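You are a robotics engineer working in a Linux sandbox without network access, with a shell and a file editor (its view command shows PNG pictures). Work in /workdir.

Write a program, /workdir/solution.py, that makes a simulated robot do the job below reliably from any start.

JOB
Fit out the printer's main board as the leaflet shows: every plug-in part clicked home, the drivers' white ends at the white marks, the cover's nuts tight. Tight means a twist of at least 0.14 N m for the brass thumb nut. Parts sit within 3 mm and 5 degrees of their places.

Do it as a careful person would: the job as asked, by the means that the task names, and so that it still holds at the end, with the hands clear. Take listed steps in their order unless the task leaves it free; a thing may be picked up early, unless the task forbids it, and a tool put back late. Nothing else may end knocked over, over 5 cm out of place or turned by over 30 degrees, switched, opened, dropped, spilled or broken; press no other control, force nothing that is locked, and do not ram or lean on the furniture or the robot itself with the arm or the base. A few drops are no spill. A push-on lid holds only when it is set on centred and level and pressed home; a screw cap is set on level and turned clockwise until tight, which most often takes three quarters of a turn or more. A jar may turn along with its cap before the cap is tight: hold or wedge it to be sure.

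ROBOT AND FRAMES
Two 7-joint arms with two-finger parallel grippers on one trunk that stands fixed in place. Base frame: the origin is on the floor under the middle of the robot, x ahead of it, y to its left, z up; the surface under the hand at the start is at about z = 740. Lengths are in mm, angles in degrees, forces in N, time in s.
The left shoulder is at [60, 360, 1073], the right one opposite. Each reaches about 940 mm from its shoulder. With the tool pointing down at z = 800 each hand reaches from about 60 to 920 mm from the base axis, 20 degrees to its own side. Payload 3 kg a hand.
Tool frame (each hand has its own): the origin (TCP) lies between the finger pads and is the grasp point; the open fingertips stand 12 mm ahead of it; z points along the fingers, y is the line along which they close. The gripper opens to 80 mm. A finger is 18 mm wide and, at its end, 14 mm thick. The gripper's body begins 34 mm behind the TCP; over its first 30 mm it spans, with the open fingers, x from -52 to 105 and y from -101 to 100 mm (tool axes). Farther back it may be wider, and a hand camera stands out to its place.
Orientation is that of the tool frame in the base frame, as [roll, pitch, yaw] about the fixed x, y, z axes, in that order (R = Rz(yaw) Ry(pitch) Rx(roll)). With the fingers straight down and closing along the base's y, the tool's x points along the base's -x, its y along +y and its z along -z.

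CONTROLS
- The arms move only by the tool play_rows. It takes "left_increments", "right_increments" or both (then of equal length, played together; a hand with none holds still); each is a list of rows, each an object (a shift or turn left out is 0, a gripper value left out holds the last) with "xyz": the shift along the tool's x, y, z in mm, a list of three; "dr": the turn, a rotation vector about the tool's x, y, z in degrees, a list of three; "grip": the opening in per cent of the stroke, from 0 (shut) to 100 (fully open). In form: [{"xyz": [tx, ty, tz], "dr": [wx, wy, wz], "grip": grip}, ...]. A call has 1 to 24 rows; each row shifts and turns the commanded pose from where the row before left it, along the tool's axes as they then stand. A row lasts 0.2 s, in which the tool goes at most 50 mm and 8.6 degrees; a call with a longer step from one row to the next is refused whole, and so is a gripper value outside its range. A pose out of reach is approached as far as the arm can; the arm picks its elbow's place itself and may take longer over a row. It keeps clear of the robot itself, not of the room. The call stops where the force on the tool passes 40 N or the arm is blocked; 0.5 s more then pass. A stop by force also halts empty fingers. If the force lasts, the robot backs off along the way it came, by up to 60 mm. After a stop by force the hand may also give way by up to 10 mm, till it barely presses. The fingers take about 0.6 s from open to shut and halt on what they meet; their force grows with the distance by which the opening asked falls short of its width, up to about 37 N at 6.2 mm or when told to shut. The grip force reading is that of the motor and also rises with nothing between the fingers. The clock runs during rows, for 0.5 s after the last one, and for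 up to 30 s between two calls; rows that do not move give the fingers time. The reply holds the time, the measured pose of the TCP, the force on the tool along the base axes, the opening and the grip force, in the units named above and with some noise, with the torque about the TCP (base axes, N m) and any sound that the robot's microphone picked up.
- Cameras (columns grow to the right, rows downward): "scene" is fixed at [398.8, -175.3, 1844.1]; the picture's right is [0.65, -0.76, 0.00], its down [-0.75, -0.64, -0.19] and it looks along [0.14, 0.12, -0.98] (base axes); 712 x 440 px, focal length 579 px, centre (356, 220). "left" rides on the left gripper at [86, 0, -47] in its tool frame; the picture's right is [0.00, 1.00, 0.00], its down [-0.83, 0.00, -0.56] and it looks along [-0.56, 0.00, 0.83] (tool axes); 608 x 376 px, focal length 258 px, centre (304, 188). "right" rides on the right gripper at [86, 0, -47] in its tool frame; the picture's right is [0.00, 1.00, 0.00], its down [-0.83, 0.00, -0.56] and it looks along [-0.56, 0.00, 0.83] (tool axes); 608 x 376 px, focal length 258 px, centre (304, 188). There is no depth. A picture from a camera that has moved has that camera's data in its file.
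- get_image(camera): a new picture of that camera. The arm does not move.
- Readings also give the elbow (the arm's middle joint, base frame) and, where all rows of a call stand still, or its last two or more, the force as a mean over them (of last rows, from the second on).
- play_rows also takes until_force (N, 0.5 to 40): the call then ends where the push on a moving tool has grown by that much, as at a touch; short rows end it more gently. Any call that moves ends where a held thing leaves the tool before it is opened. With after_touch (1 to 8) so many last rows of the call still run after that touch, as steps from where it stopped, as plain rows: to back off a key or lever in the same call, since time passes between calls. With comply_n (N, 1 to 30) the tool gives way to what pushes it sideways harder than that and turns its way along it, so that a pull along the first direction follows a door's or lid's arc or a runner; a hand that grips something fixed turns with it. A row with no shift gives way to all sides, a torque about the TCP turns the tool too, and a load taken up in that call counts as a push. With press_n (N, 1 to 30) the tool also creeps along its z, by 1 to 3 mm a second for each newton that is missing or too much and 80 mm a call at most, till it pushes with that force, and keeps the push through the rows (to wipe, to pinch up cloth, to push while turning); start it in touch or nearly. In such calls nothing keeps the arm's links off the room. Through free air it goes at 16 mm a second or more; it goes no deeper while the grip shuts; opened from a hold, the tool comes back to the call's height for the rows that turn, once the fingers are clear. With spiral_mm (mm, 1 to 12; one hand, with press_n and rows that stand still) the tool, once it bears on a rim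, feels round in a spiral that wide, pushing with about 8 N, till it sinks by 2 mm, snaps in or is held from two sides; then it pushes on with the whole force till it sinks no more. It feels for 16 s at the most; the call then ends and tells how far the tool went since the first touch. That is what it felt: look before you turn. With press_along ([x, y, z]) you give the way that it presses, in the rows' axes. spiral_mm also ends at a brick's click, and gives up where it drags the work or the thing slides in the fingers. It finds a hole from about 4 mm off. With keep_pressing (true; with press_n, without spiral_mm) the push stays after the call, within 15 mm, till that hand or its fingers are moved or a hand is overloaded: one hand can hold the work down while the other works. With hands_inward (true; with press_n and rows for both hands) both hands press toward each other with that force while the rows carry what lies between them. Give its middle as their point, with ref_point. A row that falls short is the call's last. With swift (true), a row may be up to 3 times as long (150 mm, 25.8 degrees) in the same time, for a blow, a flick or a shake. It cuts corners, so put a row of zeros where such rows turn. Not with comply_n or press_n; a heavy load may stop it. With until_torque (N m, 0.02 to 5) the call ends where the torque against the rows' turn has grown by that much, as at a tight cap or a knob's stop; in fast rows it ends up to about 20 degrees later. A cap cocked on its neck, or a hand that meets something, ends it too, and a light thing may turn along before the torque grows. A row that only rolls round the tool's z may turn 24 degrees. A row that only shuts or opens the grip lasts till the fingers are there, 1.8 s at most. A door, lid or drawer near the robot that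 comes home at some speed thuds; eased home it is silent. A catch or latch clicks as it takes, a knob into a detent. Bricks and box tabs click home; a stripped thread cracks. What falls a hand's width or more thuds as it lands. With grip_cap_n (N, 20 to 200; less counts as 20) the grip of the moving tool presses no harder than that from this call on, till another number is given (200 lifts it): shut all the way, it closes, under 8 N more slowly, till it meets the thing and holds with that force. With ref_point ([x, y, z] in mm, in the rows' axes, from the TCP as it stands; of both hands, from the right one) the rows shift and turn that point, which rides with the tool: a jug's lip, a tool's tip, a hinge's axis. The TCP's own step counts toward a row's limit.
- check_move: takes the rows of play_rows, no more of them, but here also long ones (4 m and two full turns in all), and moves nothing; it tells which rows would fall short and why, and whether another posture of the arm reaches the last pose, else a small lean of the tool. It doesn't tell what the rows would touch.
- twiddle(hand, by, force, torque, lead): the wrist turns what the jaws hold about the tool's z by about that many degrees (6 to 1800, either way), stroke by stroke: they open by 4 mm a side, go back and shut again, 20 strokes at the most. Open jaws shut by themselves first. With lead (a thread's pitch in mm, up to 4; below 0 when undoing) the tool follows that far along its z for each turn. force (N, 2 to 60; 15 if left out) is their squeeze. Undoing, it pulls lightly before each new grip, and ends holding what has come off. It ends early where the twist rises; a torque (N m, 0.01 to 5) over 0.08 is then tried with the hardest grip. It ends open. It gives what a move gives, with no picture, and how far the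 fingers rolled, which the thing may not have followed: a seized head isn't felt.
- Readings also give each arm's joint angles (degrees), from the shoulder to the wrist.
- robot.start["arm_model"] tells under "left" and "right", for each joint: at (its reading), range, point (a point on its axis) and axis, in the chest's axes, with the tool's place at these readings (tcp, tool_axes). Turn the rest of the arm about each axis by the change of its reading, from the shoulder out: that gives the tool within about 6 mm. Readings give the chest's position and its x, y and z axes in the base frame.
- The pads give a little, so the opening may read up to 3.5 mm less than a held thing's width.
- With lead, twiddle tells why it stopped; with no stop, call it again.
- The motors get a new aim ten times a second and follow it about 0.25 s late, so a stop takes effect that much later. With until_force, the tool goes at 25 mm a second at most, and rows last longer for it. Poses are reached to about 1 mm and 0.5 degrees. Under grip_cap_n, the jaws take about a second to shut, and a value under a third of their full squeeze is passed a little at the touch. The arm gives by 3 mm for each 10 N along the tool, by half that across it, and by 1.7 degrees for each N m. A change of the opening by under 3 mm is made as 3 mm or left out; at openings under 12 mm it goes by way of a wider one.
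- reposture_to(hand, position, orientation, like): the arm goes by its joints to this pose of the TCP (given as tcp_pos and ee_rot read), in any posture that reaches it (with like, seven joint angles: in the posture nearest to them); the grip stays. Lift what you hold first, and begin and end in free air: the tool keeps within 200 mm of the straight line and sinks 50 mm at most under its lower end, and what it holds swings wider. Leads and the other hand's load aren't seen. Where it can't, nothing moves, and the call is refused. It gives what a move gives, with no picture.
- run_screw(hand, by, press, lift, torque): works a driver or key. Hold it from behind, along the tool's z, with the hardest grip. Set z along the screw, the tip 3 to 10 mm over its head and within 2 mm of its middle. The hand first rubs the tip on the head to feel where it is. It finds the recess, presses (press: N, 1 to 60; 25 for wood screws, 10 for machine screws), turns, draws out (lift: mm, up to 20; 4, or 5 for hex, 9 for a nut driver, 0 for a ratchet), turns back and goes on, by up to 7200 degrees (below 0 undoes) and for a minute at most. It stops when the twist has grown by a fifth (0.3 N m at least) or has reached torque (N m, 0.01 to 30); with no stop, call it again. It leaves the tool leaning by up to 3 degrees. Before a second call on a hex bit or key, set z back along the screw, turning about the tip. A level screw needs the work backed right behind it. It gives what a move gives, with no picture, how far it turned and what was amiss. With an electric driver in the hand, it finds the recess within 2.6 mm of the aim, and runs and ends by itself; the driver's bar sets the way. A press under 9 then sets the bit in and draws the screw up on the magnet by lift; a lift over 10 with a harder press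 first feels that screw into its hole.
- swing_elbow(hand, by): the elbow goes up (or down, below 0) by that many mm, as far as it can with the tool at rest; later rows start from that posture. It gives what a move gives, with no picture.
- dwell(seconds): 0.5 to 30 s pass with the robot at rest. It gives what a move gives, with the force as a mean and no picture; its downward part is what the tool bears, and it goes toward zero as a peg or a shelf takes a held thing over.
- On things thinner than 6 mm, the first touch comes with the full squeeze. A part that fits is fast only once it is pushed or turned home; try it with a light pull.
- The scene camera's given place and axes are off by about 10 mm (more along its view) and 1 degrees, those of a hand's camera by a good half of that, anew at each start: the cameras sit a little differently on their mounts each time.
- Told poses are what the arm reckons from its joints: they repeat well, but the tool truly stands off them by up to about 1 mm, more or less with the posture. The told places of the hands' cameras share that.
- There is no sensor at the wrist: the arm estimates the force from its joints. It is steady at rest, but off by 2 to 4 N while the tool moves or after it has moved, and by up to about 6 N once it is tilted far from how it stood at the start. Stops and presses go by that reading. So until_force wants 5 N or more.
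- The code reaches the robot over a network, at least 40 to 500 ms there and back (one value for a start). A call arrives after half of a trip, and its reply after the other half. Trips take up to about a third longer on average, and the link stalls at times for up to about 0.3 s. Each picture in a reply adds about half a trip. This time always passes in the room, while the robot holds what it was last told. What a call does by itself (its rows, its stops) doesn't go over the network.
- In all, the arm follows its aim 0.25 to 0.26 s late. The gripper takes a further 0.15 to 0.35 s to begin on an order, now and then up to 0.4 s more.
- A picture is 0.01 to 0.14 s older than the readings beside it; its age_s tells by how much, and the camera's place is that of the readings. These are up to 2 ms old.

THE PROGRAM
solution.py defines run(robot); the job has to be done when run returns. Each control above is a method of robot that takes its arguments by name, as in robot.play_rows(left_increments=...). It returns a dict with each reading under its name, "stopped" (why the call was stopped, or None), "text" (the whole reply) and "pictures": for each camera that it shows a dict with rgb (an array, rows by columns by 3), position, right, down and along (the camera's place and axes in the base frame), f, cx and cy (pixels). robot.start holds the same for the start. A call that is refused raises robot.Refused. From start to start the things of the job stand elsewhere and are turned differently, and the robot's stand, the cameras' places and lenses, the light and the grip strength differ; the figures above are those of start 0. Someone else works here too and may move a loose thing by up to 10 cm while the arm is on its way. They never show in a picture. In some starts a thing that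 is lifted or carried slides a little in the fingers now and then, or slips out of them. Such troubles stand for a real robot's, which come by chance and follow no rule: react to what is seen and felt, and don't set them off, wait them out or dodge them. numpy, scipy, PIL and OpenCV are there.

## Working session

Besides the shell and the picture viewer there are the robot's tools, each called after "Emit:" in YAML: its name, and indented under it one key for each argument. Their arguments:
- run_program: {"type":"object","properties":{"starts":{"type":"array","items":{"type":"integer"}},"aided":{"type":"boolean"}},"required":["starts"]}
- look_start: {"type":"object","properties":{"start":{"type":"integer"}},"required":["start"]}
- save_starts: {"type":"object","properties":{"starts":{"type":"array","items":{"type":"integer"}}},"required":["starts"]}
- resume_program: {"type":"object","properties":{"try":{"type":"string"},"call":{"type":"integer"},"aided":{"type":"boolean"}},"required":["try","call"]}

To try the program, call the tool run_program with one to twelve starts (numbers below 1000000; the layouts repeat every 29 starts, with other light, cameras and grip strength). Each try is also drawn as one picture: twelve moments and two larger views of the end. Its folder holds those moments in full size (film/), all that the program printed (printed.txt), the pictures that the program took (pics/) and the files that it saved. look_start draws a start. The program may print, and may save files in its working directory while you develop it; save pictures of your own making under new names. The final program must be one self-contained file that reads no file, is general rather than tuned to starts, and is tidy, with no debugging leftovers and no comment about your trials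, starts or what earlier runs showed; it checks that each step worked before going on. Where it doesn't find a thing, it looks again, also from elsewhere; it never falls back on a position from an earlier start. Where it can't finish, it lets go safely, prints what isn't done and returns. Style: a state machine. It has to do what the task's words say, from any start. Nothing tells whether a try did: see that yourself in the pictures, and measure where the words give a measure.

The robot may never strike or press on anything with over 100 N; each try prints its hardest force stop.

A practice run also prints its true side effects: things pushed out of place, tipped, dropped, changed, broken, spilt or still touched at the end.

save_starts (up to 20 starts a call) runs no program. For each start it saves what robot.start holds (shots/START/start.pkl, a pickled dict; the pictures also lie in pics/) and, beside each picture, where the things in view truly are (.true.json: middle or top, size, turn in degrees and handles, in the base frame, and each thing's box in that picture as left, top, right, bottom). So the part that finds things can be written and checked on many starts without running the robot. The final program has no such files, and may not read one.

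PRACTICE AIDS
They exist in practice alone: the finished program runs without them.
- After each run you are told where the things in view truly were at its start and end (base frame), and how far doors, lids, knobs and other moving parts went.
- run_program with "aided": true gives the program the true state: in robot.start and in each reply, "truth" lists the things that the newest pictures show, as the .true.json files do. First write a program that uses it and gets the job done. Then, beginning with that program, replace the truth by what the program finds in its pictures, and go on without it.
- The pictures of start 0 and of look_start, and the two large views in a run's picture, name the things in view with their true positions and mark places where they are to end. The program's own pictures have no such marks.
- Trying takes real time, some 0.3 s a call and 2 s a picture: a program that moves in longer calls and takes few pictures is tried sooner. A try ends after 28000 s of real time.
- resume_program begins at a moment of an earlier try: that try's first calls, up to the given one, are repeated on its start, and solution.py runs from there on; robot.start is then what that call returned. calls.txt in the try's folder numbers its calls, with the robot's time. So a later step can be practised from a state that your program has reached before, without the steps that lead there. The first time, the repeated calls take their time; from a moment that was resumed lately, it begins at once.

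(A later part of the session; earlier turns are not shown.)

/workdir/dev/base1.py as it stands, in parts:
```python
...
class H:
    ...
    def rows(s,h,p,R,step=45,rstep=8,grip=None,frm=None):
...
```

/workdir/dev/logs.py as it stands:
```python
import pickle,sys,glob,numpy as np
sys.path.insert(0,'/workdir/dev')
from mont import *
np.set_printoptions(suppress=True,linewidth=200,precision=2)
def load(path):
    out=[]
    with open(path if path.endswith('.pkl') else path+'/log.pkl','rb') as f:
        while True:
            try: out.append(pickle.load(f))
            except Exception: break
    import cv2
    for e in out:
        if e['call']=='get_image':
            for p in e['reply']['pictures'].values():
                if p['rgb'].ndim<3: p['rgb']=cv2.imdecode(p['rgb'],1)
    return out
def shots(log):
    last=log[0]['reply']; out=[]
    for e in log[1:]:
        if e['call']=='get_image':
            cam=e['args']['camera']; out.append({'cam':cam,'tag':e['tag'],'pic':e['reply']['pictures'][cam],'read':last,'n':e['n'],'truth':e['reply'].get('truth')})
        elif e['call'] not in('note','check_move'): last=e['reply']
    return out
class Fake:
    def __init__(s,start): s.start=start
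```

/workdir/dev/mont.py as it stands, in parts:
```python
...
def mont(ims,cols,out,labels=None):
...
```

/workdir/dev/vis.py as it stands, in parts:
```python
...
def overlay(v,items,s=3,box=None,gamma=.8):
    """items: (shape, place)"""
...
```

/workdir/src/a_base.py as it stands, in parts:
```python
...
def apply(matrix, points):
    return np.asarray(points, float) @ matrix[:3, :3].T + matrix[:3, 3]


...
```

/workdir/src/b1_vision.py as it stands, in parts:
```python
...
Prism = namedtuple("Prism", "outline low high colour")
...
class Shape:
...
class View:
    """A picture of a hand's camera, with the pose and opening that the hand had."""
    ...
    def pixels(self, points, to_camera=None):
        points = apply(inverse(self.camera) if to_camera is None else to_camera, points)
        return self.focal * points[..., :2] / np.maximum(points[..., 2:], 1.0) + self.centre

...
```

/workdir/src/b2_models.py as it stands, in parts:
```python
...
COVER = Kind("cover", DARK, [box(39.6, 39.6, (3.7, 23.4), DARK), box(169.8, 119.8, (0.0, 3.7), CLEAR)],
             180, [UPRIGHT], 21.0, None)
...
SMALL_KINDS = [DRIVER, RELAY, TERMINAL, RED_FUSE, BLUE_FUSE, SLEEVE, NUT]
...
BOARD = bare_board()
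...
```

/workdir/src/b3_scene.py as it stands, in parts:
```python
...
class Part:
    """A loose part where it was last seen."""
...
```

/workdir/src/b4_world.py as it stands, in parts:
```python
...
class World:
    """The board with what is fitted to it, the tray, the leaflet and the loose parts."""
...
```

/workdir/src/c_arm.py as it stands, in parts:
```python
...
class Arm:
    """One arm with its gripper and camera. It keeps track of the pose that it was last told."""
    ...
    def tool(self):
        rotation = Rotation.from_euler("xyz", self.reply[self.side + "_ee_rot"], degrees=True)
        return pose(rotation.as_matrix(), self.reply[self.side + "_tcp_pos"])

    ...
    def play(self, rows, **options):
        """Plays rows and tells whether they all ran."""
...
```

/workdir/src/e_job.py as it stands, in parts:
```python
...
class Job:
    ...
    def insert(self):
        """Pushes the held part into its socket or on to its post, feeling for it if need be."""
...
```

```bash
cd /workdir; cut -c1-230 runs/016_start0/trace.txt | head -150
```

```text
         calibrate_on_board 10 views fit 0.79
         calibrate_on_board 8 views fit 0.81
   0 t  96 c16.0 l calibrate>CHOOSE 19 parts ['[ 630.1 -119.9  755.7] y-0 t0', '[ 630.1 -119.9  755.8] y0 t0']
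  56 t  96 c 0.2 l choose>LOOK driver [374. 190. 755.] TO_SEAT o12 p-0
  56 t 113 c 1.6 l look>CHOOSE driver [374.7 190.8 739.5] y36 t0 s0.94 f0.76
  60 t 113 c 0.0 l choose>PICK driver [375. 191. 755.] TO_SEAT o12 p0
  60 t 128 c 0.2 l pick>AIM gap 17.9 held [ 0.3  0.4 23.3] p0.0 s1.00 f0.00
  69 t 134 c 0.2 l aim>INSERT gap 17.9 held [ 0.8  0.2 23. ] p-1.9 s0.84 f0.57 seat [20. 56.] board [ 0.1 -0.2 -0. ]
         77 play_rows {'press_n': 25.0} [649.7, -63.7, 778.5] heard: snap
  72 t 140 c 0.0 l insert>CHECK off [-0.2  0.5 -0.2]
         find_fitted d [-0.3 -0.   0.5] s0.93 f0.49
  77 t 144 c 0.1 l check>CHOOSE 
  80 t 144 c 0.2 l choose>LOOK driver [648. 139. 755.] TO_SEAT o12 p-0
  80 t 151 c 2.3 l look>CHOOSE driver [648.  138.8 739.5] y-103 t0 s0.87 f0.66
  84 t 151 c 0.0 l choose>PICK driver [648. 139. 755.] TO_SEAT o12 p0
  84 t 167 c 0.2 l pick>AIM gap 17.9 held [-0.1  0.4 23. ] p-0.0 s1.00 f0.00
  93 t 170 c 0.2 l aim>INSERT gap 17.9 held [ 0.5  0.2 22.7] p-2.0 s0.92 f0.65 seat [20. 28.] board [ 0.1 -0.2 -0. ]
         100 play_rows {'press_n': 25.0} [649.8, -91.6, 778.1] heard: snap
  95 t 176 c 0.0 l insert>CHECK off [-0.1  0.2 -0.2]
         find_fitted d [-0.  -0.   0.7] s0.84 f0.36
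 100 t 180 c 0.1 l check>CHOOSE 
 103 t 180 c 0.1 l choose>LOOK driver [519. -65. 755.] TO_SEAT o12 p-0
 103 t 186 c 2.7 l look>CHOOSE driver [518.8 -65.  739.5] y22 t0 s0.92 f0.72
 107 t 186 c 0.0 l choose>PICK driver [519. -65. 755.] TO_SEAT o12 p-0
 107 t 202 c 0.2 l pick>AIM gap 17.9 held [-0.4  0.4 23. ] p0.1 s1.00 f0.00
 116 t 208 c 0.2 l aim>INSERT gap 17.9 held [-0.4  0.2 22.5] p-0.0 s0.86 f0.57 seat [20.  0.] board [-0.1 -0.4  0. ]
         122 play_rows {'press_n': 25.0} [650.1, -120.0, 777.8] heard: snap
 118 t 213 c 0.0 l insert>CHECK off [ 0.2 -0.1 -0.4]
         find_fitted d [0.2 0.  0.4] s0.80 f0.45
 122 t 217 c 0.1 l check>CHOOSE 
 125 t  68 c 0.3 r choose>LOOK driver [484. -20. 755.] ASIDE o12 p-0
 126 t 228 c 2.2 r look>CHOOSE driver [484.  -18.6 739.6] y89 t0 s0.93 f0.87
 130 t 228 c 0.2 r choose>PICK driver [484. -19. 755.] ASIDE o12 p-0
 130 t 234 c 0.1 r pick>LOOK 
 132 t 240 c 1.2 r look>CHOOSE 
 136 t 222 c 0.4 l choose>LOOK driver [644.  84. 755.] ASIDE o12 p-0
 137 t 250 c 1.5 l look>CHOOSE driver [644.5  83.9 739.5] y100 t0 s0.93 f0.72
 141 t 250 c 0.2 l choose>PICK driver [644.  84. 755.] ASIDE o12 p-0
 141 t 264 c 0.1 l pick>SET_DOWN gap 14.0 held [-0.9 -0.  20.5] p-0.3 s1.00 f0.00
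 150 t 271 c 0.2 l set_down>CHOOSE 
 154 t 271 c 0.1 l choose>LOOK driver [466.  31. 755.] TO_SEAT o12 p-0
 154 t 278 c 2.5 l look>CHOOSE driver [466.5  29.9 739.5] y129 t0 s0.85 f0.62
 158 t 278 c 0.0 l choose>PICK driver [467.  30. 755.] TO_SEAT o12 p0
 158 t 298 c 0.2 l pick>AIM gap 17.9 held [ 0.3  0.4 23.1] p-0.3 s1.00 f0.00
 168 t 305 c 0.2 l aim>INSERT gap 17.9 held [ 1.   0.2 24. ] p-2.5 s0.87 f0.52 seat [ 20. -28.] board [ 0.1 -0.1  0. ]
         176 play_rows {'press_n': 25.0} [649.8, -147.6, 780.0] heard: snap
 171 t 311 c 0.0 l insert>CHECK off [-0.2  0.5  0.3]
         find_fitted d [-0.2 -0.   1. ] s0.83 f0.46
 176 t 315 c 0.1 l check>CHOOSE 
 179 t 244 c 0.3 r choose>LOOK driver [503. -68. 755.] ASIDE o12 p-0
 180 t 326 c 2.2 r look>CHOOSE driver [502.9 -67.4 739.6] y81 t0 s0.92 f0.80
 184 t 326 c 0.2 r choose>PICK driver [503. -67. 755.] ASIDE o12 p-0
 184 t 341 c 0.1 r pick>SET_DOWN gap 19.2 held [-0.1  0.4 20.9] p0.0 s1.00 f0.00
 193 t 349 c 0.1 r set_down>CHOOSE 
 197 t 349 c 0.0 r choose>LOOK driver [500. -20. 755.] TO_SEAT o12 p0
 197 t 355 c 2.5 r look>CHOOSE driver [502.  -19.  739.6] y119 t0 s0.82 f0.71
 201 t 355 c 0.0 r choose>PICK driver [502. -19. 755.] TO_SEAT o12 p-0
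 201 t 372 c 0.2 r pick>AIM gap 17.9 held [ 0.7 -0.4 23.2] p0.3 s1.00 f0.00
 210 t 379 c 0.2 r aim>INSERT gap 17.9 held [ 0.6 -0.6 22.2] p0.5 s0.80 f0.65 seat [ 20. -56.] board [ 0.3 -0.  -0. ]
         218 play_rows {'press_n': 25.0} [649.8, -175.4, 778.3] heard: snap
 213 t 385 c 0.0 r insert>CHECK off [-0.  -0.5  0.4]
         find_fitted d [-0.3 -0.   0.2] s0.98 f0.72
 218 t 388 c 0.1 r check>CHOOSE 
 221 t 388 c 0.0 r choose>LOOK relay [ 481. -137.  756.] TO_SEAT o12 p-0
 221 t 395 c 1.5 r look>CHOOSE relay [ 481.3 -137.7  739.5] y1 t0 s0.97 f0.92
 225 t 395 c 0.0 r choose>PICK relay [ 481. -138.  756.] TO_SEAT o12 p0
 225 t 412 c 0.2 r pick>AIM gap 20.3 held [ 0.9 -0.  25.6] p-0.2 s1.00 f0.00
 235 t 417 c 0.2 r aim>INSERT gap 20.3 held [ 1.3  0.  24.6] p-1.9 s0.98 f0.96 seat [-28. -50.] board [-0.4 -0.3 -0. ]
         239 play_rows {'press_n': 25.0} [602.0, -170.0, 780.6] heard: snap
 237 t 420 c 0.0 r insert>CHECK off [ 0.5 -0.5  0.2]
         find_fitted d [ 0.  -0.1  0.2] s0.89 f0.71
 239 t 424 c 0.1 r check>CHOOSE 
 242 t 424 c 2.4 r choose>LOOK blue fuse [786. -92. 742.] ASIDE o8 p27
 242 t 433 c 1.0 r look>CHOOSE blue fuse [787.9 -77.7 741.8] y-94 t90 s0.96 f0.94
 246 t 433 c 0.6 r choose>PICK blue fuse [787. -91. 742.] ASIDE o12 p-0
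 246 t 446 c 0.1 r pick>SET_DOWN gap 18.2 held [ 0.2 10.  10.5] p176.4 s1.00 f0.00
 255 t 454 c 0.1 r set_down>CHOOSE 
 259 t 320 c 0.1 l choose>LOOK blue fuse [500. -23. 742.] TO_OTHER_HAND o12 p-0
 260 t 463 c 1.8 l look>CHOOSE blue fuse [500.2  -9.3 741.8] y-90 t90 s0.83 f0.82
 264 t 463 c 0.0 l choose>PICK blue fuse [500. -23. 742.] TO_OTHER_HAND o12 p-0
 264 t 478 c 0.1 l pick>HAND_OVER gap 17.7 held [ 2.5 -0.  10.8] p-89.7 s1.00 f0.00
         find_offered d [-0.  -0.1 -0. ] rot [-0.2 -0.   0. ] s0.80 f0.98
         find_offered d [ 0.   0.4 -0.1] rot [-0.  0.  0.] s0.79 f0.91
 273 t 494 c 0.3 r hand_over>AIM gap 17.7 held [-0.   0.  26.5] p0.4 s1.00 f0.00
 287 t 506 c 0.2 r aim>INSERT gap 17.7 held [ 0.3 -0.1 26.7] p-0.6 s0.71 f0.69 seat [-28. -22.] board [ 0.2 -0.  -0. ]
         294 play_rows {'press_n': 25.0} [602.3, -142.1, 782.0] heard: snap
 289 t 512 c 0.0 r insert>CHECK off [-0.  -0.2  0. ]
         find_fitted d [-0.3  0.   0.1] s0.81 f0.47
 294 t 516 c 0.1 r check>CHOOSE 
 297 t 502 c 0.1 l choose>LOOK red fuse [514. 242. 746.] TO_OTHER_HAND o12 p-0
 298 t 526 c 0.9 l look>CHOOSE red fuse [502.7 240.8 741.9] y0 t90 s0.96 f0.77
 302 t 526 c 0.0 l choose>PICK red fuse [516. 241. 742.] TO_OTHER_HAND o12 p-0
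 302 t 538 c 0.1 l pick>HAND_OVER gap 17.7 held [ 3.1 -0.  10.5] p-89.9 s1.00 f0.00
         find_offered d [-0.2 -0.   0.3] rot [-0.8  0.   0. ] s0.86 f0.84
         find_offered d [ 0.2  0.5 -0.1] rot [ 0.6  0.  -0. ] s0.84 f0.87
 311 t 557 c 0.3 r hand_over>AIM gap 17.9 held [-0.1  0.  25.7] p0.1 s1.00 f0.00
 325 t 568 c 0.2 r aim>INSERT gap 17.7 held [-0.1  0.1 26.4] p-0.0 s0.66 f0.63 seat [-28.  -3.] board [ 0.2  0.  -0. ]
         332 play_rows {'press_n': 25.0} [602.2, -123.4, 781.1] heard: snap
 327 t 575 c 0.0 r insert>CHECK off [-0.2 -0.4 -0.5]
         find_fitted d [ 0.1 -0.  -0.7] s0.80 f0.52
 332 t 578 c 0.1 r check>CHOOSE 
 335 t 578 c 0.0 r choose>LOOK terminal block [ 520. -426.  756.] TO_SEAT o12 p-0
 335 t 585 c 0.7 r look>CHOOSE terminal block [ 519.7 -425.8  739.6] y172 t0 s0.85 f0.68
 339 t 585 c 0.0 r choose>PICK terminal block [ 520. -426.  756.] TO_SEAT o12 p-0
 339 t 598 c 0.1 r pick>AIM gap 11.4 held [ 1.2 -0.  24. ] p0.0 s1.00 f0.00
 348 t 603 c 0.2 r aim>INSERT gap 11.4 held [ 1.7  0.1 23.3] p-1.8 s0.89 f0.48 seat [-28.  24.] board [-0.  0. -0.]
         355 play_rows {'press_n': 25.0} [602.2, -95.4, 786.2] stopped in row 3 (right hand): the force on the tool passed its limit at 40 N (the readings are from after the stop); the commanded pose is now the measured one
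         356 play_rows {'press_n': 25.0, 'spiral_mm': 4} [601.9, -95.4, 779.3] the right tool went since the first touch: [-0.4, -0.2, -1.0] | heard: snap | stopped in row 6 (right hand): it sank and bears again, or is held from t
 350 t 615 c 0.0 r insert>CHECK off [-0.  -0.5  0.2]
         find_fitted d [-0.1 -0.   5.5] s0.93 f0.37
 356 t 617 c 0.1 r check>LOOK terminal block [602.  -95.8 761.2] y90 t0 s0.93 f0.37
 359 t 624 c 0.8 r look>CHOOSE 
 363 t 624 c 0.0 r choose>SURVEY terminal block [ 520. -426.  756.] TO_SEAT o12 p-0
 363 t 651 c 2.9 r survey>CHOOSE 10 parts ['[ 630.1 -119.9  755.7] y-0 t0', '[ 630.1 -119.9  755.8] y0 t0']
 381 t 651 c 0.4 r choose>LOOK terminal block [ 561. -252.  756.] ASIDE o12 p14
 381 t 659 c 0.7 r look>CHOOSE terminal block [ 561.6 -251.9  739.5] y-2 t0 s0.89 f0.67
 385 t 659 c 0.4 r choose>PICK terminal block [ 562. -252.  756.] ASIDE o12 p14
 385 t 672 c 0.1 r pick>SET_DOWN gap 14.8 held [-4.4  0.  22.8] p13.9 s1.00 f0.00
 392 t 680 c 0.1 r set_down>CHOOSE 
 396 t 680 c 0.0 r choose>LOOK terminal block [500. -19. 756.] TO_SEAT o12 p-0
 396 t 687 c 1.8 r look>CHOOSE terminal block [501.  -19.9 739.6] y32 t0 s0.87 f0.56
 400 t 687 c 0.0 r choose>PICK terminal block [501. -20. 756.] TO_SEAT o12 p-0
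 400 t 700 c 0.1 r pick>AIM gap 11.4 held [-0.3 -0.  24.7] p0.4 s1.00 f0.00
 409 t 704 c 0.2 r aim>INSERT gap 11.4 held [-0.3  0.2 24.3] p0.3 s0.89 f0.63 seat [-28.  24.] board [-0.2 -0.1 -0. ]
         413 play_rows {} [604.4, -95.4, 802.6] stopped in row 2 (right hand): the force on the tool passed its limit at 50 N (the readings are from after the stop); the commanded pose is now the measured one
         415 play_rows {'press_n': 25.0, 'spiral_mm': 4} [605.1, -94.8, 802.6] the right tool went since the first touch: [0.1, -0.2, 0.1]
 411 t 726 c 0.0 r insert>AIM off [ 2.2  2.5 48.5]
 416 t 728 c 0.2 r aim>INSERT gap 11.4 held [-0.5  0.4 23.8] p1.0 s0.90 f0.63 seat [-28.  24.] board [-0.1  0.1 -0. ]
         420 play_rows {} [604.4, -94.1, 802.6] stopped in row 2 (right hand): the force on the tool passed its limit at 50 N (the readings are from after the stop); the commanded pose is now the measured one
         422 play_rows {'press_n': 25.0, 'spiral_mm': 4} [605.4, -92.5, 802.5] the right tool went since the first touch: [0.3, 1.0, 0.2]
 418 t 751 c 0.0 r insert>AIM off [ 2.7  1.7 50.1]
 423 t 753 c 0.2 r aim>INSERT gap 11.4 held [-0.6  0.4 23.7] p1.3 s0.90 f0.75 seat [-28.  24.] board [ 0.1  0.  -0. ]
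         427 play_rows {} [605.1, -93.9, 802.5] stopped in row 2 (right hand): the force on the tool passed its limit at 50 N (the readings are from after the stop); the commanded pose is now the measured one
         429 play_rows {'press_n': 25.0, 'spiral_mm': 4} [605.8, -92.4, 802.5] the right tool went since the first touch: [0.2, 0.9, 0.2]
 425 t 775 c 0.0 r insert>AIM off [ 3.4  2.  50.6]
 430 t 777 c 0.2 r aim>INSERT gap 11.4 held [-0.6  0.3 23.7] p1.5 s0.89 f0.61 seat [-28.  24.] board [ 0.1  0.  -0. ]
         434 play_rows {} [603.8, -95.0, 802.6] stopped in row 2 (right hand): the force on the tool passed its limit at 46 N (the readings are from after the stop); the commanded pose is now the measured one
         436 play_rows {'press_n': 25.0, 'spiral_mm': 4} [604.4, -92.7, 802.4] the right tool went since the first touch: [-0.3, 1.1, 0.2]
 432 t 799 c 0.0 r insert>AIM off [ 1.   3.3 49.5]
 437 t 801 c 0.2 r aim>INSERT gap 11.4 held [-0.6  0.2 23.7] p1.5 s0.90 f0.73 seat [-28.  24.] board [-0. -0. -0.]
         441 play_rows {} [604.1, -95.2, 802.7] stopped in row 2 (right hand): the force on the tool passed its limit at 48 N (the readings are from after the stop); the commanded pose is now the measured one
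         443 play_rows {'press_n': 25.0, 'spiral_mm': 4} [604.9, -93.1, 802.5] the right tool went since the first touch: [-0.2, 0.9, 0.2]
 439 t 824 c 0.0 r insert>AIM off [ 2.5  3.  50.5]
 444 t 826 c 0.2 r aim>INSERT gap 11.4 held [-0.6  0.3 23.6] p1.7 s0.90 f0.59 seat [-28.  24.] board [-0.   0.1 -0. ]
         448 play_rows {} [603.8, -93.9, 802.8] stopped in row 2 (right hand): the force on the tool passed its limit at 44 N (the readings are from after the stop); the commanded pose is now the measured one
         450 play_rows {'press_n': 25.0, 'spiral_mm': 4} [604.0, -92.2, 802.3] the right tool went since the first touch: [-0.2, 1.0, 0.1]
 446 t 848 c 0.0 r insert>AIM off [ 0.7  4.3 50.4]
 451 t 850 c 0.1 r aim>INSERT gap 11.4 held [-0.6  0.3 23.6] p1.6 s0.91 f0.70 seat [-28.  24.] board [-0.2  0.  -0. ]
         455 play_rows {} [604.5, -94.4, 802.5] stopped in row 2 (right hand): the force on the tool passed its limit at 51 N (the readings are from after the stop); the commanded pose is now the measured one
         457 play_rows {'press_n': 25.0, 'spiral_mm': 4} [604.9, -92.9, 802.6] the right tool went since the first touch: [0.1, 0.9, 0.2]
```

```bash
cd /workdir; export OMP_NUM_THREADS=1 OPENBLAS_NUM_THREADS=1; cat >> dev/vis.py <<'EOF'
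KINDS={k.name:k for k in SMALL_KINDS+[COVER]}
def replay(path):
    """yields state records with their views"""
    log=load(path); arms={s:Arm(Fake(log[0]['reply']),s) for s in('left','right')}; out=[]; last=log[0]['reply']
    for e in log[1:]:
        if e['call']=='note': 
            if 'state' in e: out.append(dict(e,views=[],calls=[],before=last))
        elif e['call']=='get_image':
            a=arms[e['args']['camera']]; a.reply=last; v=View(a,e['reply']['pictures'][a.side]); v.n=e['n']; v.truth=e['reply'].get('truth'); v.read=last; out[-1]['views'].append(v)
        else: last=e['reply']; out[-1]['calls'].append(e)
    for a,m,b in zip(arms.values(),out[-1]['mounts'],out[-1]['boards']): a.mount,a.board=m,b
    for r in out:
        r['A']=arms[r['arm']]; r['arms']=list(arms.values())
        for k in('load','part'):
            if r[k]: r[k]=Part(KINDS[r[k][0]],r[k][1])
    return out
def world_of(r):
    w=World.__new__(World); w.board=r['board']; w.leaflet,w.tray=r['furniture']; w.parts=[Part(KINDS[n],p) for n,p in r['parts']]
    w.assembly=Shape([Prism(*p) for p in r['prisms']],3.0) if r['prisms'] else BOARD
    return w
EOF
cat > tmp/v1.py <<'EOF'
import sys; sys.path.insert(0,'dev')
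from vis import *
R=replay('runs/016_start0'); ims=[]
for r in R:
    if r['state']=='check':
        v=r['views'][0]; k=r['load'].kind; P=r['board']@r['place']
        c=v.pixels(apply(P,k.middle)).astype(int); ims.append(overlay(v,[(k.shape,P)],3,[c[0]-45,c[1]-45,c[0]+45,c[1]+45]))
for r in [r for r in R if r['state']=='aim'][:9]:
        v=r['views'][0]; k=r['load'].kind; P=v.tool@r['load'].place
        c=v.pixels(apply(P,k.middle)).astype(int); ims.append(overlay(v,[(k.shape,P)],3,[c[0]-45,c[1]-45,c[0]+45,c[1]+45]))
mont(ims,6,'tmp/a.png')
EOF
python tmp/v1.py
```

```text
(no output)
```

View /workdir/tmp/a.png

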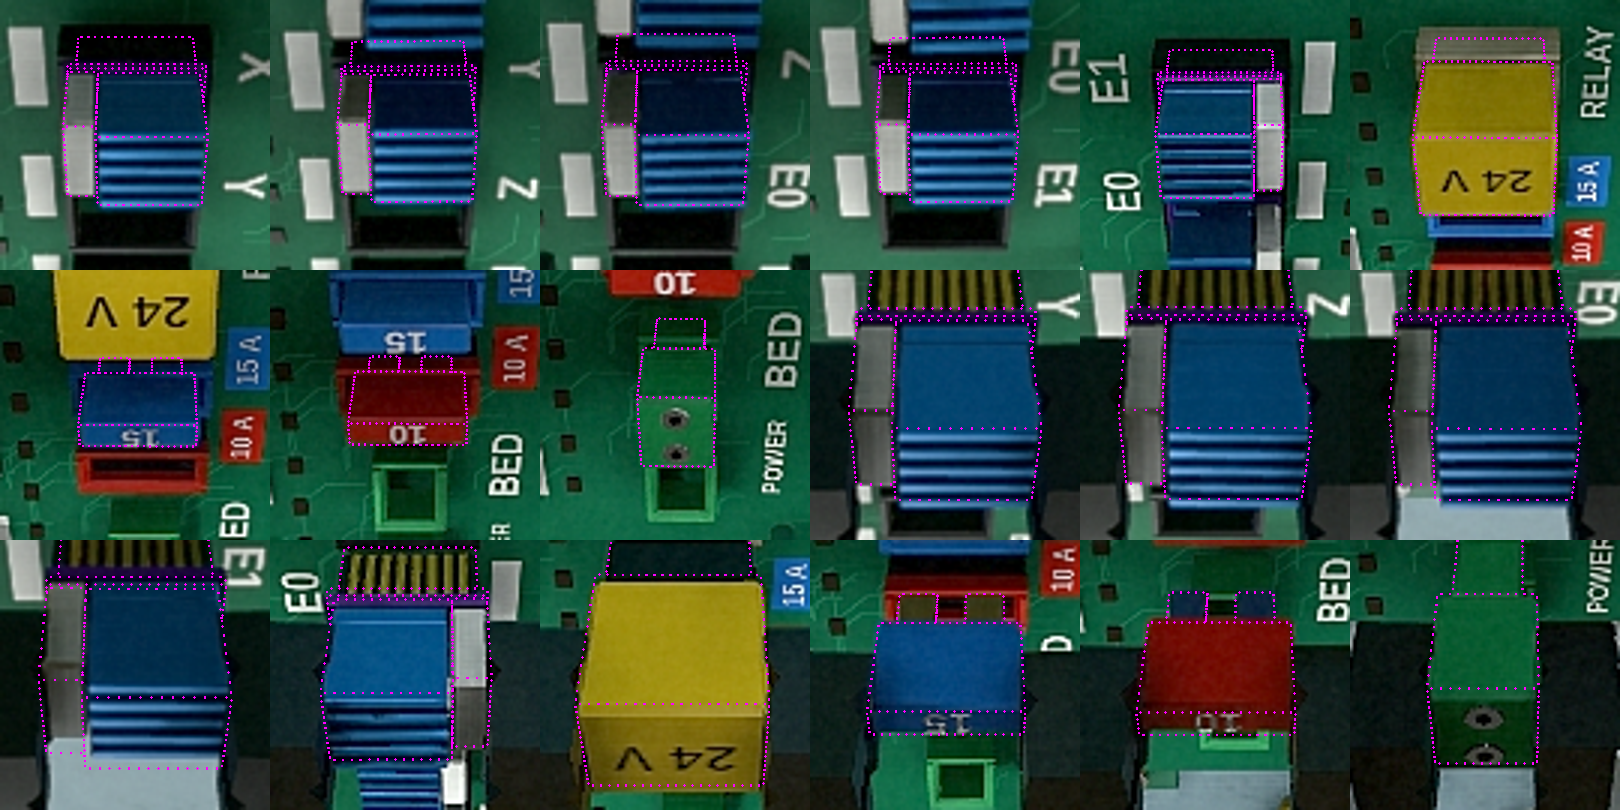

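```bash
cd /workdir; export OMP_NUM_THREADS=1 OPENBLAS_NUM_THREADS=1; cat > dev/calls.py <<'EOF'
import sys; sys.path.insert(0,'/workdir/dev')
import pickle,numpy as np
from scipy.spatial.transform import Rotation as R
np.set_printoptions(suppress=True,linewidth=200,precision=1)
f=open(f'/workdir/runs/{sys.argv[1]}/log.pkl','rb'); a,b=int(sys.argv[2]),int(sys.argv[3])
while True:
    try: e=pickle.load(f)
    except Exception: break
    if e['call']=='note' and a<=e['n']<=b: print('--',e['state'])
    if e['call'] in('start','note') or not a<=e['n']<=b: continue
    k=e['args']; r=e['reply']
    if e['call']=='get_image': print(e['n'],'pic',k['camera']); continue
    s=k.get('hand') or ('left' if 'left_increments' in k else 'right'); rows=k.get(s+'_increments',[])
    tot=np.sum([x.get('xyz',[0,0,0]) for x in rows],0) if rows else ''
    text=[l for l in r['text'].split('\n') if not l.startswith(('left_','right_','chest','t:')) and 'joints allow' not in l and 'stops so far' not in l]
    print(e['n'],s[0],len(rows),tot,[round(x['grip']*.8) for x in rows if 'grip' in x] or '',{x:y for x,y in k.items() if 'incr' not in x and x not in('hand','press_along')} or '','t',r['t'],r[s+'_tcp_pos'],r[s+'_ee_rot'],'F',r[s+'_wrist_force'],'g',r[s+'_finger_gap'],r[s+'_joint angles'] if len(sys.argv)>4 else '',' | '.join(text)[:200])
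EOF
python dev/calls.py 016_start0 60 80;  python dev/calls.py 016_start0 348 359
```

```text
60 pic left
-- choose
-- pick
61 l 15 [ 49.2 -31.7  40. ] [31]  t 119.1 [375.2, 190.6, 808.2] [-180.0, 0.0, -144.4] F [1.2, 0.6, -2.0] g 31.2  
62 pic left
63 l 3 [-0.  -0.  30.4]   t 120.6 [374.7, 191.7, 777.0] [-180.0, 0.0, -144.4] F [1.2, 2.4, -1.0] g 31.2  
64 l 2 [ 0.5 -0.8 -0.1]   t 121.6 [375.0, 190.0, 777.2] [180.0, 0.0, -144.3] F [1.8, 2.2, -1.4] g 31.2  
65 l 2 [-0.3  0.8  0.1]   t 122.6 [374.4, 190.9, 776.9] [-180.0, 0.0, -144.9] F [1.1, 1.6, -0.9] g 31.2  
66 l 2 [-0.3 -0.3 -0.2]   t 123.7 [375.4, 190.9, 777.2] [180.0, 0.0, -144.3] F [0.3, 0.3, 0.8] g 31.2  
67 l 2 [-0.  -0.  14.6]  {'until_force': 10} t 125.1 [374.9, 191.0, 762.8] [180.0, 0.0, -144.4] F [0.6, 3.0, -1.7] g 31.2  
68 l 1 [0 0 0] [0]  t 126.3 [374.9, 191.1, 762.8] [180.0, 0.0, -144.4] F [0.6, 3.1, -1.8] g 17.9  
69 l 4 [  0.   0. -45.]   t 127.7 [374.8, 190.6, 807.9] [180.0, 0.0, -144.3] F [0.6, 0.8, -1.2] g 17.9  
-- aim
70 l 24 [-286.9 -100.3    7.5]   t 133.2 [650.3, -63.4, 800.0] [179.8, 0.1, 90.1] F [0.6, 1.5, -1.2] g 17.9  
71 l 1 [0 0 0]   t 134.1 [649.7, -64.0, 800.0] [179.9, 0.1, 90.1] F [1.4, 1.8, -0.9] g 17.9  
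72 pic left
-- insert
73 l 2 [ 0.1  0.3 11.7]   t 135.4 [650.0, -64.1, 789.7] [179.9, 2.0, 90.1] F [3.5, 0.9, -1.5] g 17.9  
74 l 2 [ 0.  -0.   1.3]   t 136.4 [650.0, -64.6, 787.6] [-180.0, 1.9, 90.1] F [2.4, 1.6, -1.8] g 17.9  
75 l 2 [ 0.4 -0.  -0.8]   t 137.5 [650.1, -64.6, 787.7] [180.0, 2.0, 89.6] F [1.2, 2.5, -1.3] g 17.9  
76 l 2 [ 0.4 -0.1 -0.7]   t 138.5 [649.5, -63.5, 788.6] [180.0, 2.0, 90.1] F [0.9, 2.1, -1.6] g 17.9  
77 l 6 [0 0 0]  {'press_n': 25.0} t 140.3 [649.7, -63.7, 778.5] [179.9, 1.8, 90.2] F [-7.4, 8.0, 24.0] g 17.9  heard: snap
-- check
78 l 1 [0 0 0] [26]  t 142.7 [649.6, -63.6, 778.8] [180.0, 1.9, 90.1] F [1.7, 0.1, -1.8] g 26.0  
79 l 3 [ -1.4   0.  -45. ]   t 144.0 [649.6, -63.6, 809.7] [180.0, 1.9, 90.1] F [1.0, 2.3, -1.6] g 26.0  
80 pic left
-- choose
-- look
348 r 4 [ -0.  -0. -45.]   t 597.5 [520.5, -425.6, 807.8] [180.0, 0.0, 171.6] F [0.3, -1.4, 1.1] g 11.4  
-- aim
349 r 22 [-234.7  188.4    5. ]   t 602.6 [601.5, -94.5, 802.6] [-179.8, -0.1, -90.3] F [0.4, -0.7, 1.0] g 11.4  
350 pic right
-- insert
351 r 2 [ 0.1 -0.1 12.2]   t 603.9 [601.2, -94.6, 790.6] [-179.9, 1.5, -90.2] F [-0.1, -1.6, 1.5] g 11.4  
352 r 2 [ 0.2 -1.   0. ]   t 604.9 [603.1, -94.5, 790.8] [179.8, 1.9, -89.7] F [1.0, -0.2, 1.5] g 11.4  
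353 r 2 [0.4 0.9 0.2]   t 606.0 [602.1, -95.4, 790.7] [179.8, 1.9, -90.2] F [1.6, -1.2, 1.0] g 11.4  
354 r 2 [-0.5 -0.1  0.1]   t 607.0 [601.8, -95.0, 790.6] [-179.8, 1.9, -89.9] F [1.2, -0.2, 1.7] g 11.4  
355 r 6 [0 0 0]  {'press_n': 25.0} t 608.0 [602.2, -95.4, 786.2] [-179.8, 1.9, -89.9] F [0.0, -0.5, 0.4] g 11.4  stopped in row 3 (right hand): the force on the tool passed its limit at 40 N (the readings are from after the stop); the commanded pose is now the measured one
356 r 6 [0 0 0]  {'press_n': 25.0, 'spiral_mm': 4} t 614.8 [601.9, -95.4, 779.3] [-179.3, 1.9, -89.8] F [0.1, -0.1, 1.2] g 11.4  the right tool went since the first touch: [-0.4, -0.2, -1.0] | heard: snap | stopped in row 6 (right hand): it sank and bears again, or is held from two sides; the commanded pose is now the measured 
-- check
357 r 1 [0 0 0] [19]  t 616.1 [601.9, -95.5, 779.3] [-179.3, 1.9, -89.8] F [0.7, -0.5, 0.2] g 19.5  
358 r 3 [ -1.5  -0.3 -45. ]   t 617.3 [602.0, -95.6, 824.3] [-179.2, 2.0, -89.9] F [-0.2, 0.7, 1.5] g 19.5  
359 pic right
-- look
```

```bash
cd /workdir; export OMP_NUM_THREADS=1 OPENBLAS_NUM_THREADS=1; cat > tmp/err.py <<'EOF'
import sys; sys.path.insert(0,'dev')
from vis import *
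log=load('runs/016_start0'); arms={s:Arm(Fake(log[0]['reply']),s) for s in('left','right')}
class Rb:
    def play_rows(s,**k): return s.r
rb=Rb(); prev={}; rows=[]
for e in log[1:]:
    if e['call']!='play_rows': continue
    s='left' if 'left_increments' in e['args'] else 'right'; a=arms[s]; a.robot=rb; rb.r=e['reply']; k=dict(e['args']); rr=k.pop(s+'_increments')
    a0=a.aim; a.play(rr,**k); err=(a.tool-a.aim)[:3,3]; d=(a.aim-a0)[:3,3]
    if np.any(err) and prev.get(s) is not None and np.any(d): rows.append(np.r_[prev[s],err,d])
    prev[s]=err if np.any(err) else None
r=np.array(rows); L=np.linalg.norm(r[:,6:8],axis=1); Z=abs(r[:,8])
for name,m in(('long',L>30),('vert>8',(L<2)&(Z>8)),('small',(L<2)&(Z<2))):
    q=r[m]; print(name,len(q),'rms',np.sqrt((q[:,3:6]**2).mean(0)).round(2),'max',abs(q[:,3:5]).max().round(2),'corr',[np.corrcoef(q[:,k],q[:,3+k])[0,1].round(2) for k in range(3)],'with dir',[np.corrcoef(q[:,6+k],q[:,3+k])[0,1].round(2) for k in range(3)])
EOF
python tmp/err.py
```

```text
long 97 rms [0.57 0.51 0.74] max 2.02 corr [np.float64(0.41), np.float64(0.62), np.float64(0.67)] with dir [np.float64(0.08), np.float64(-0.01), np.float64(-0.08)]
vert>8 63 rms [0.62 0.44 0.68] max 1.57 corr [np.float64(0.71), np.float64(0.56), np.float64(0.69)] with dir [np.float64(-0.07), np.float64(-0.09), np.float64(-0.12)]
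small 66 rms [0.61 0.43 0.63] max 1.64 corr [np.float64(0.79), np.float64(0.61), np.float64(0.78)] with dir [np.float64(-0.43), np.float64(-0.37), np.float64(-0.48)]
```

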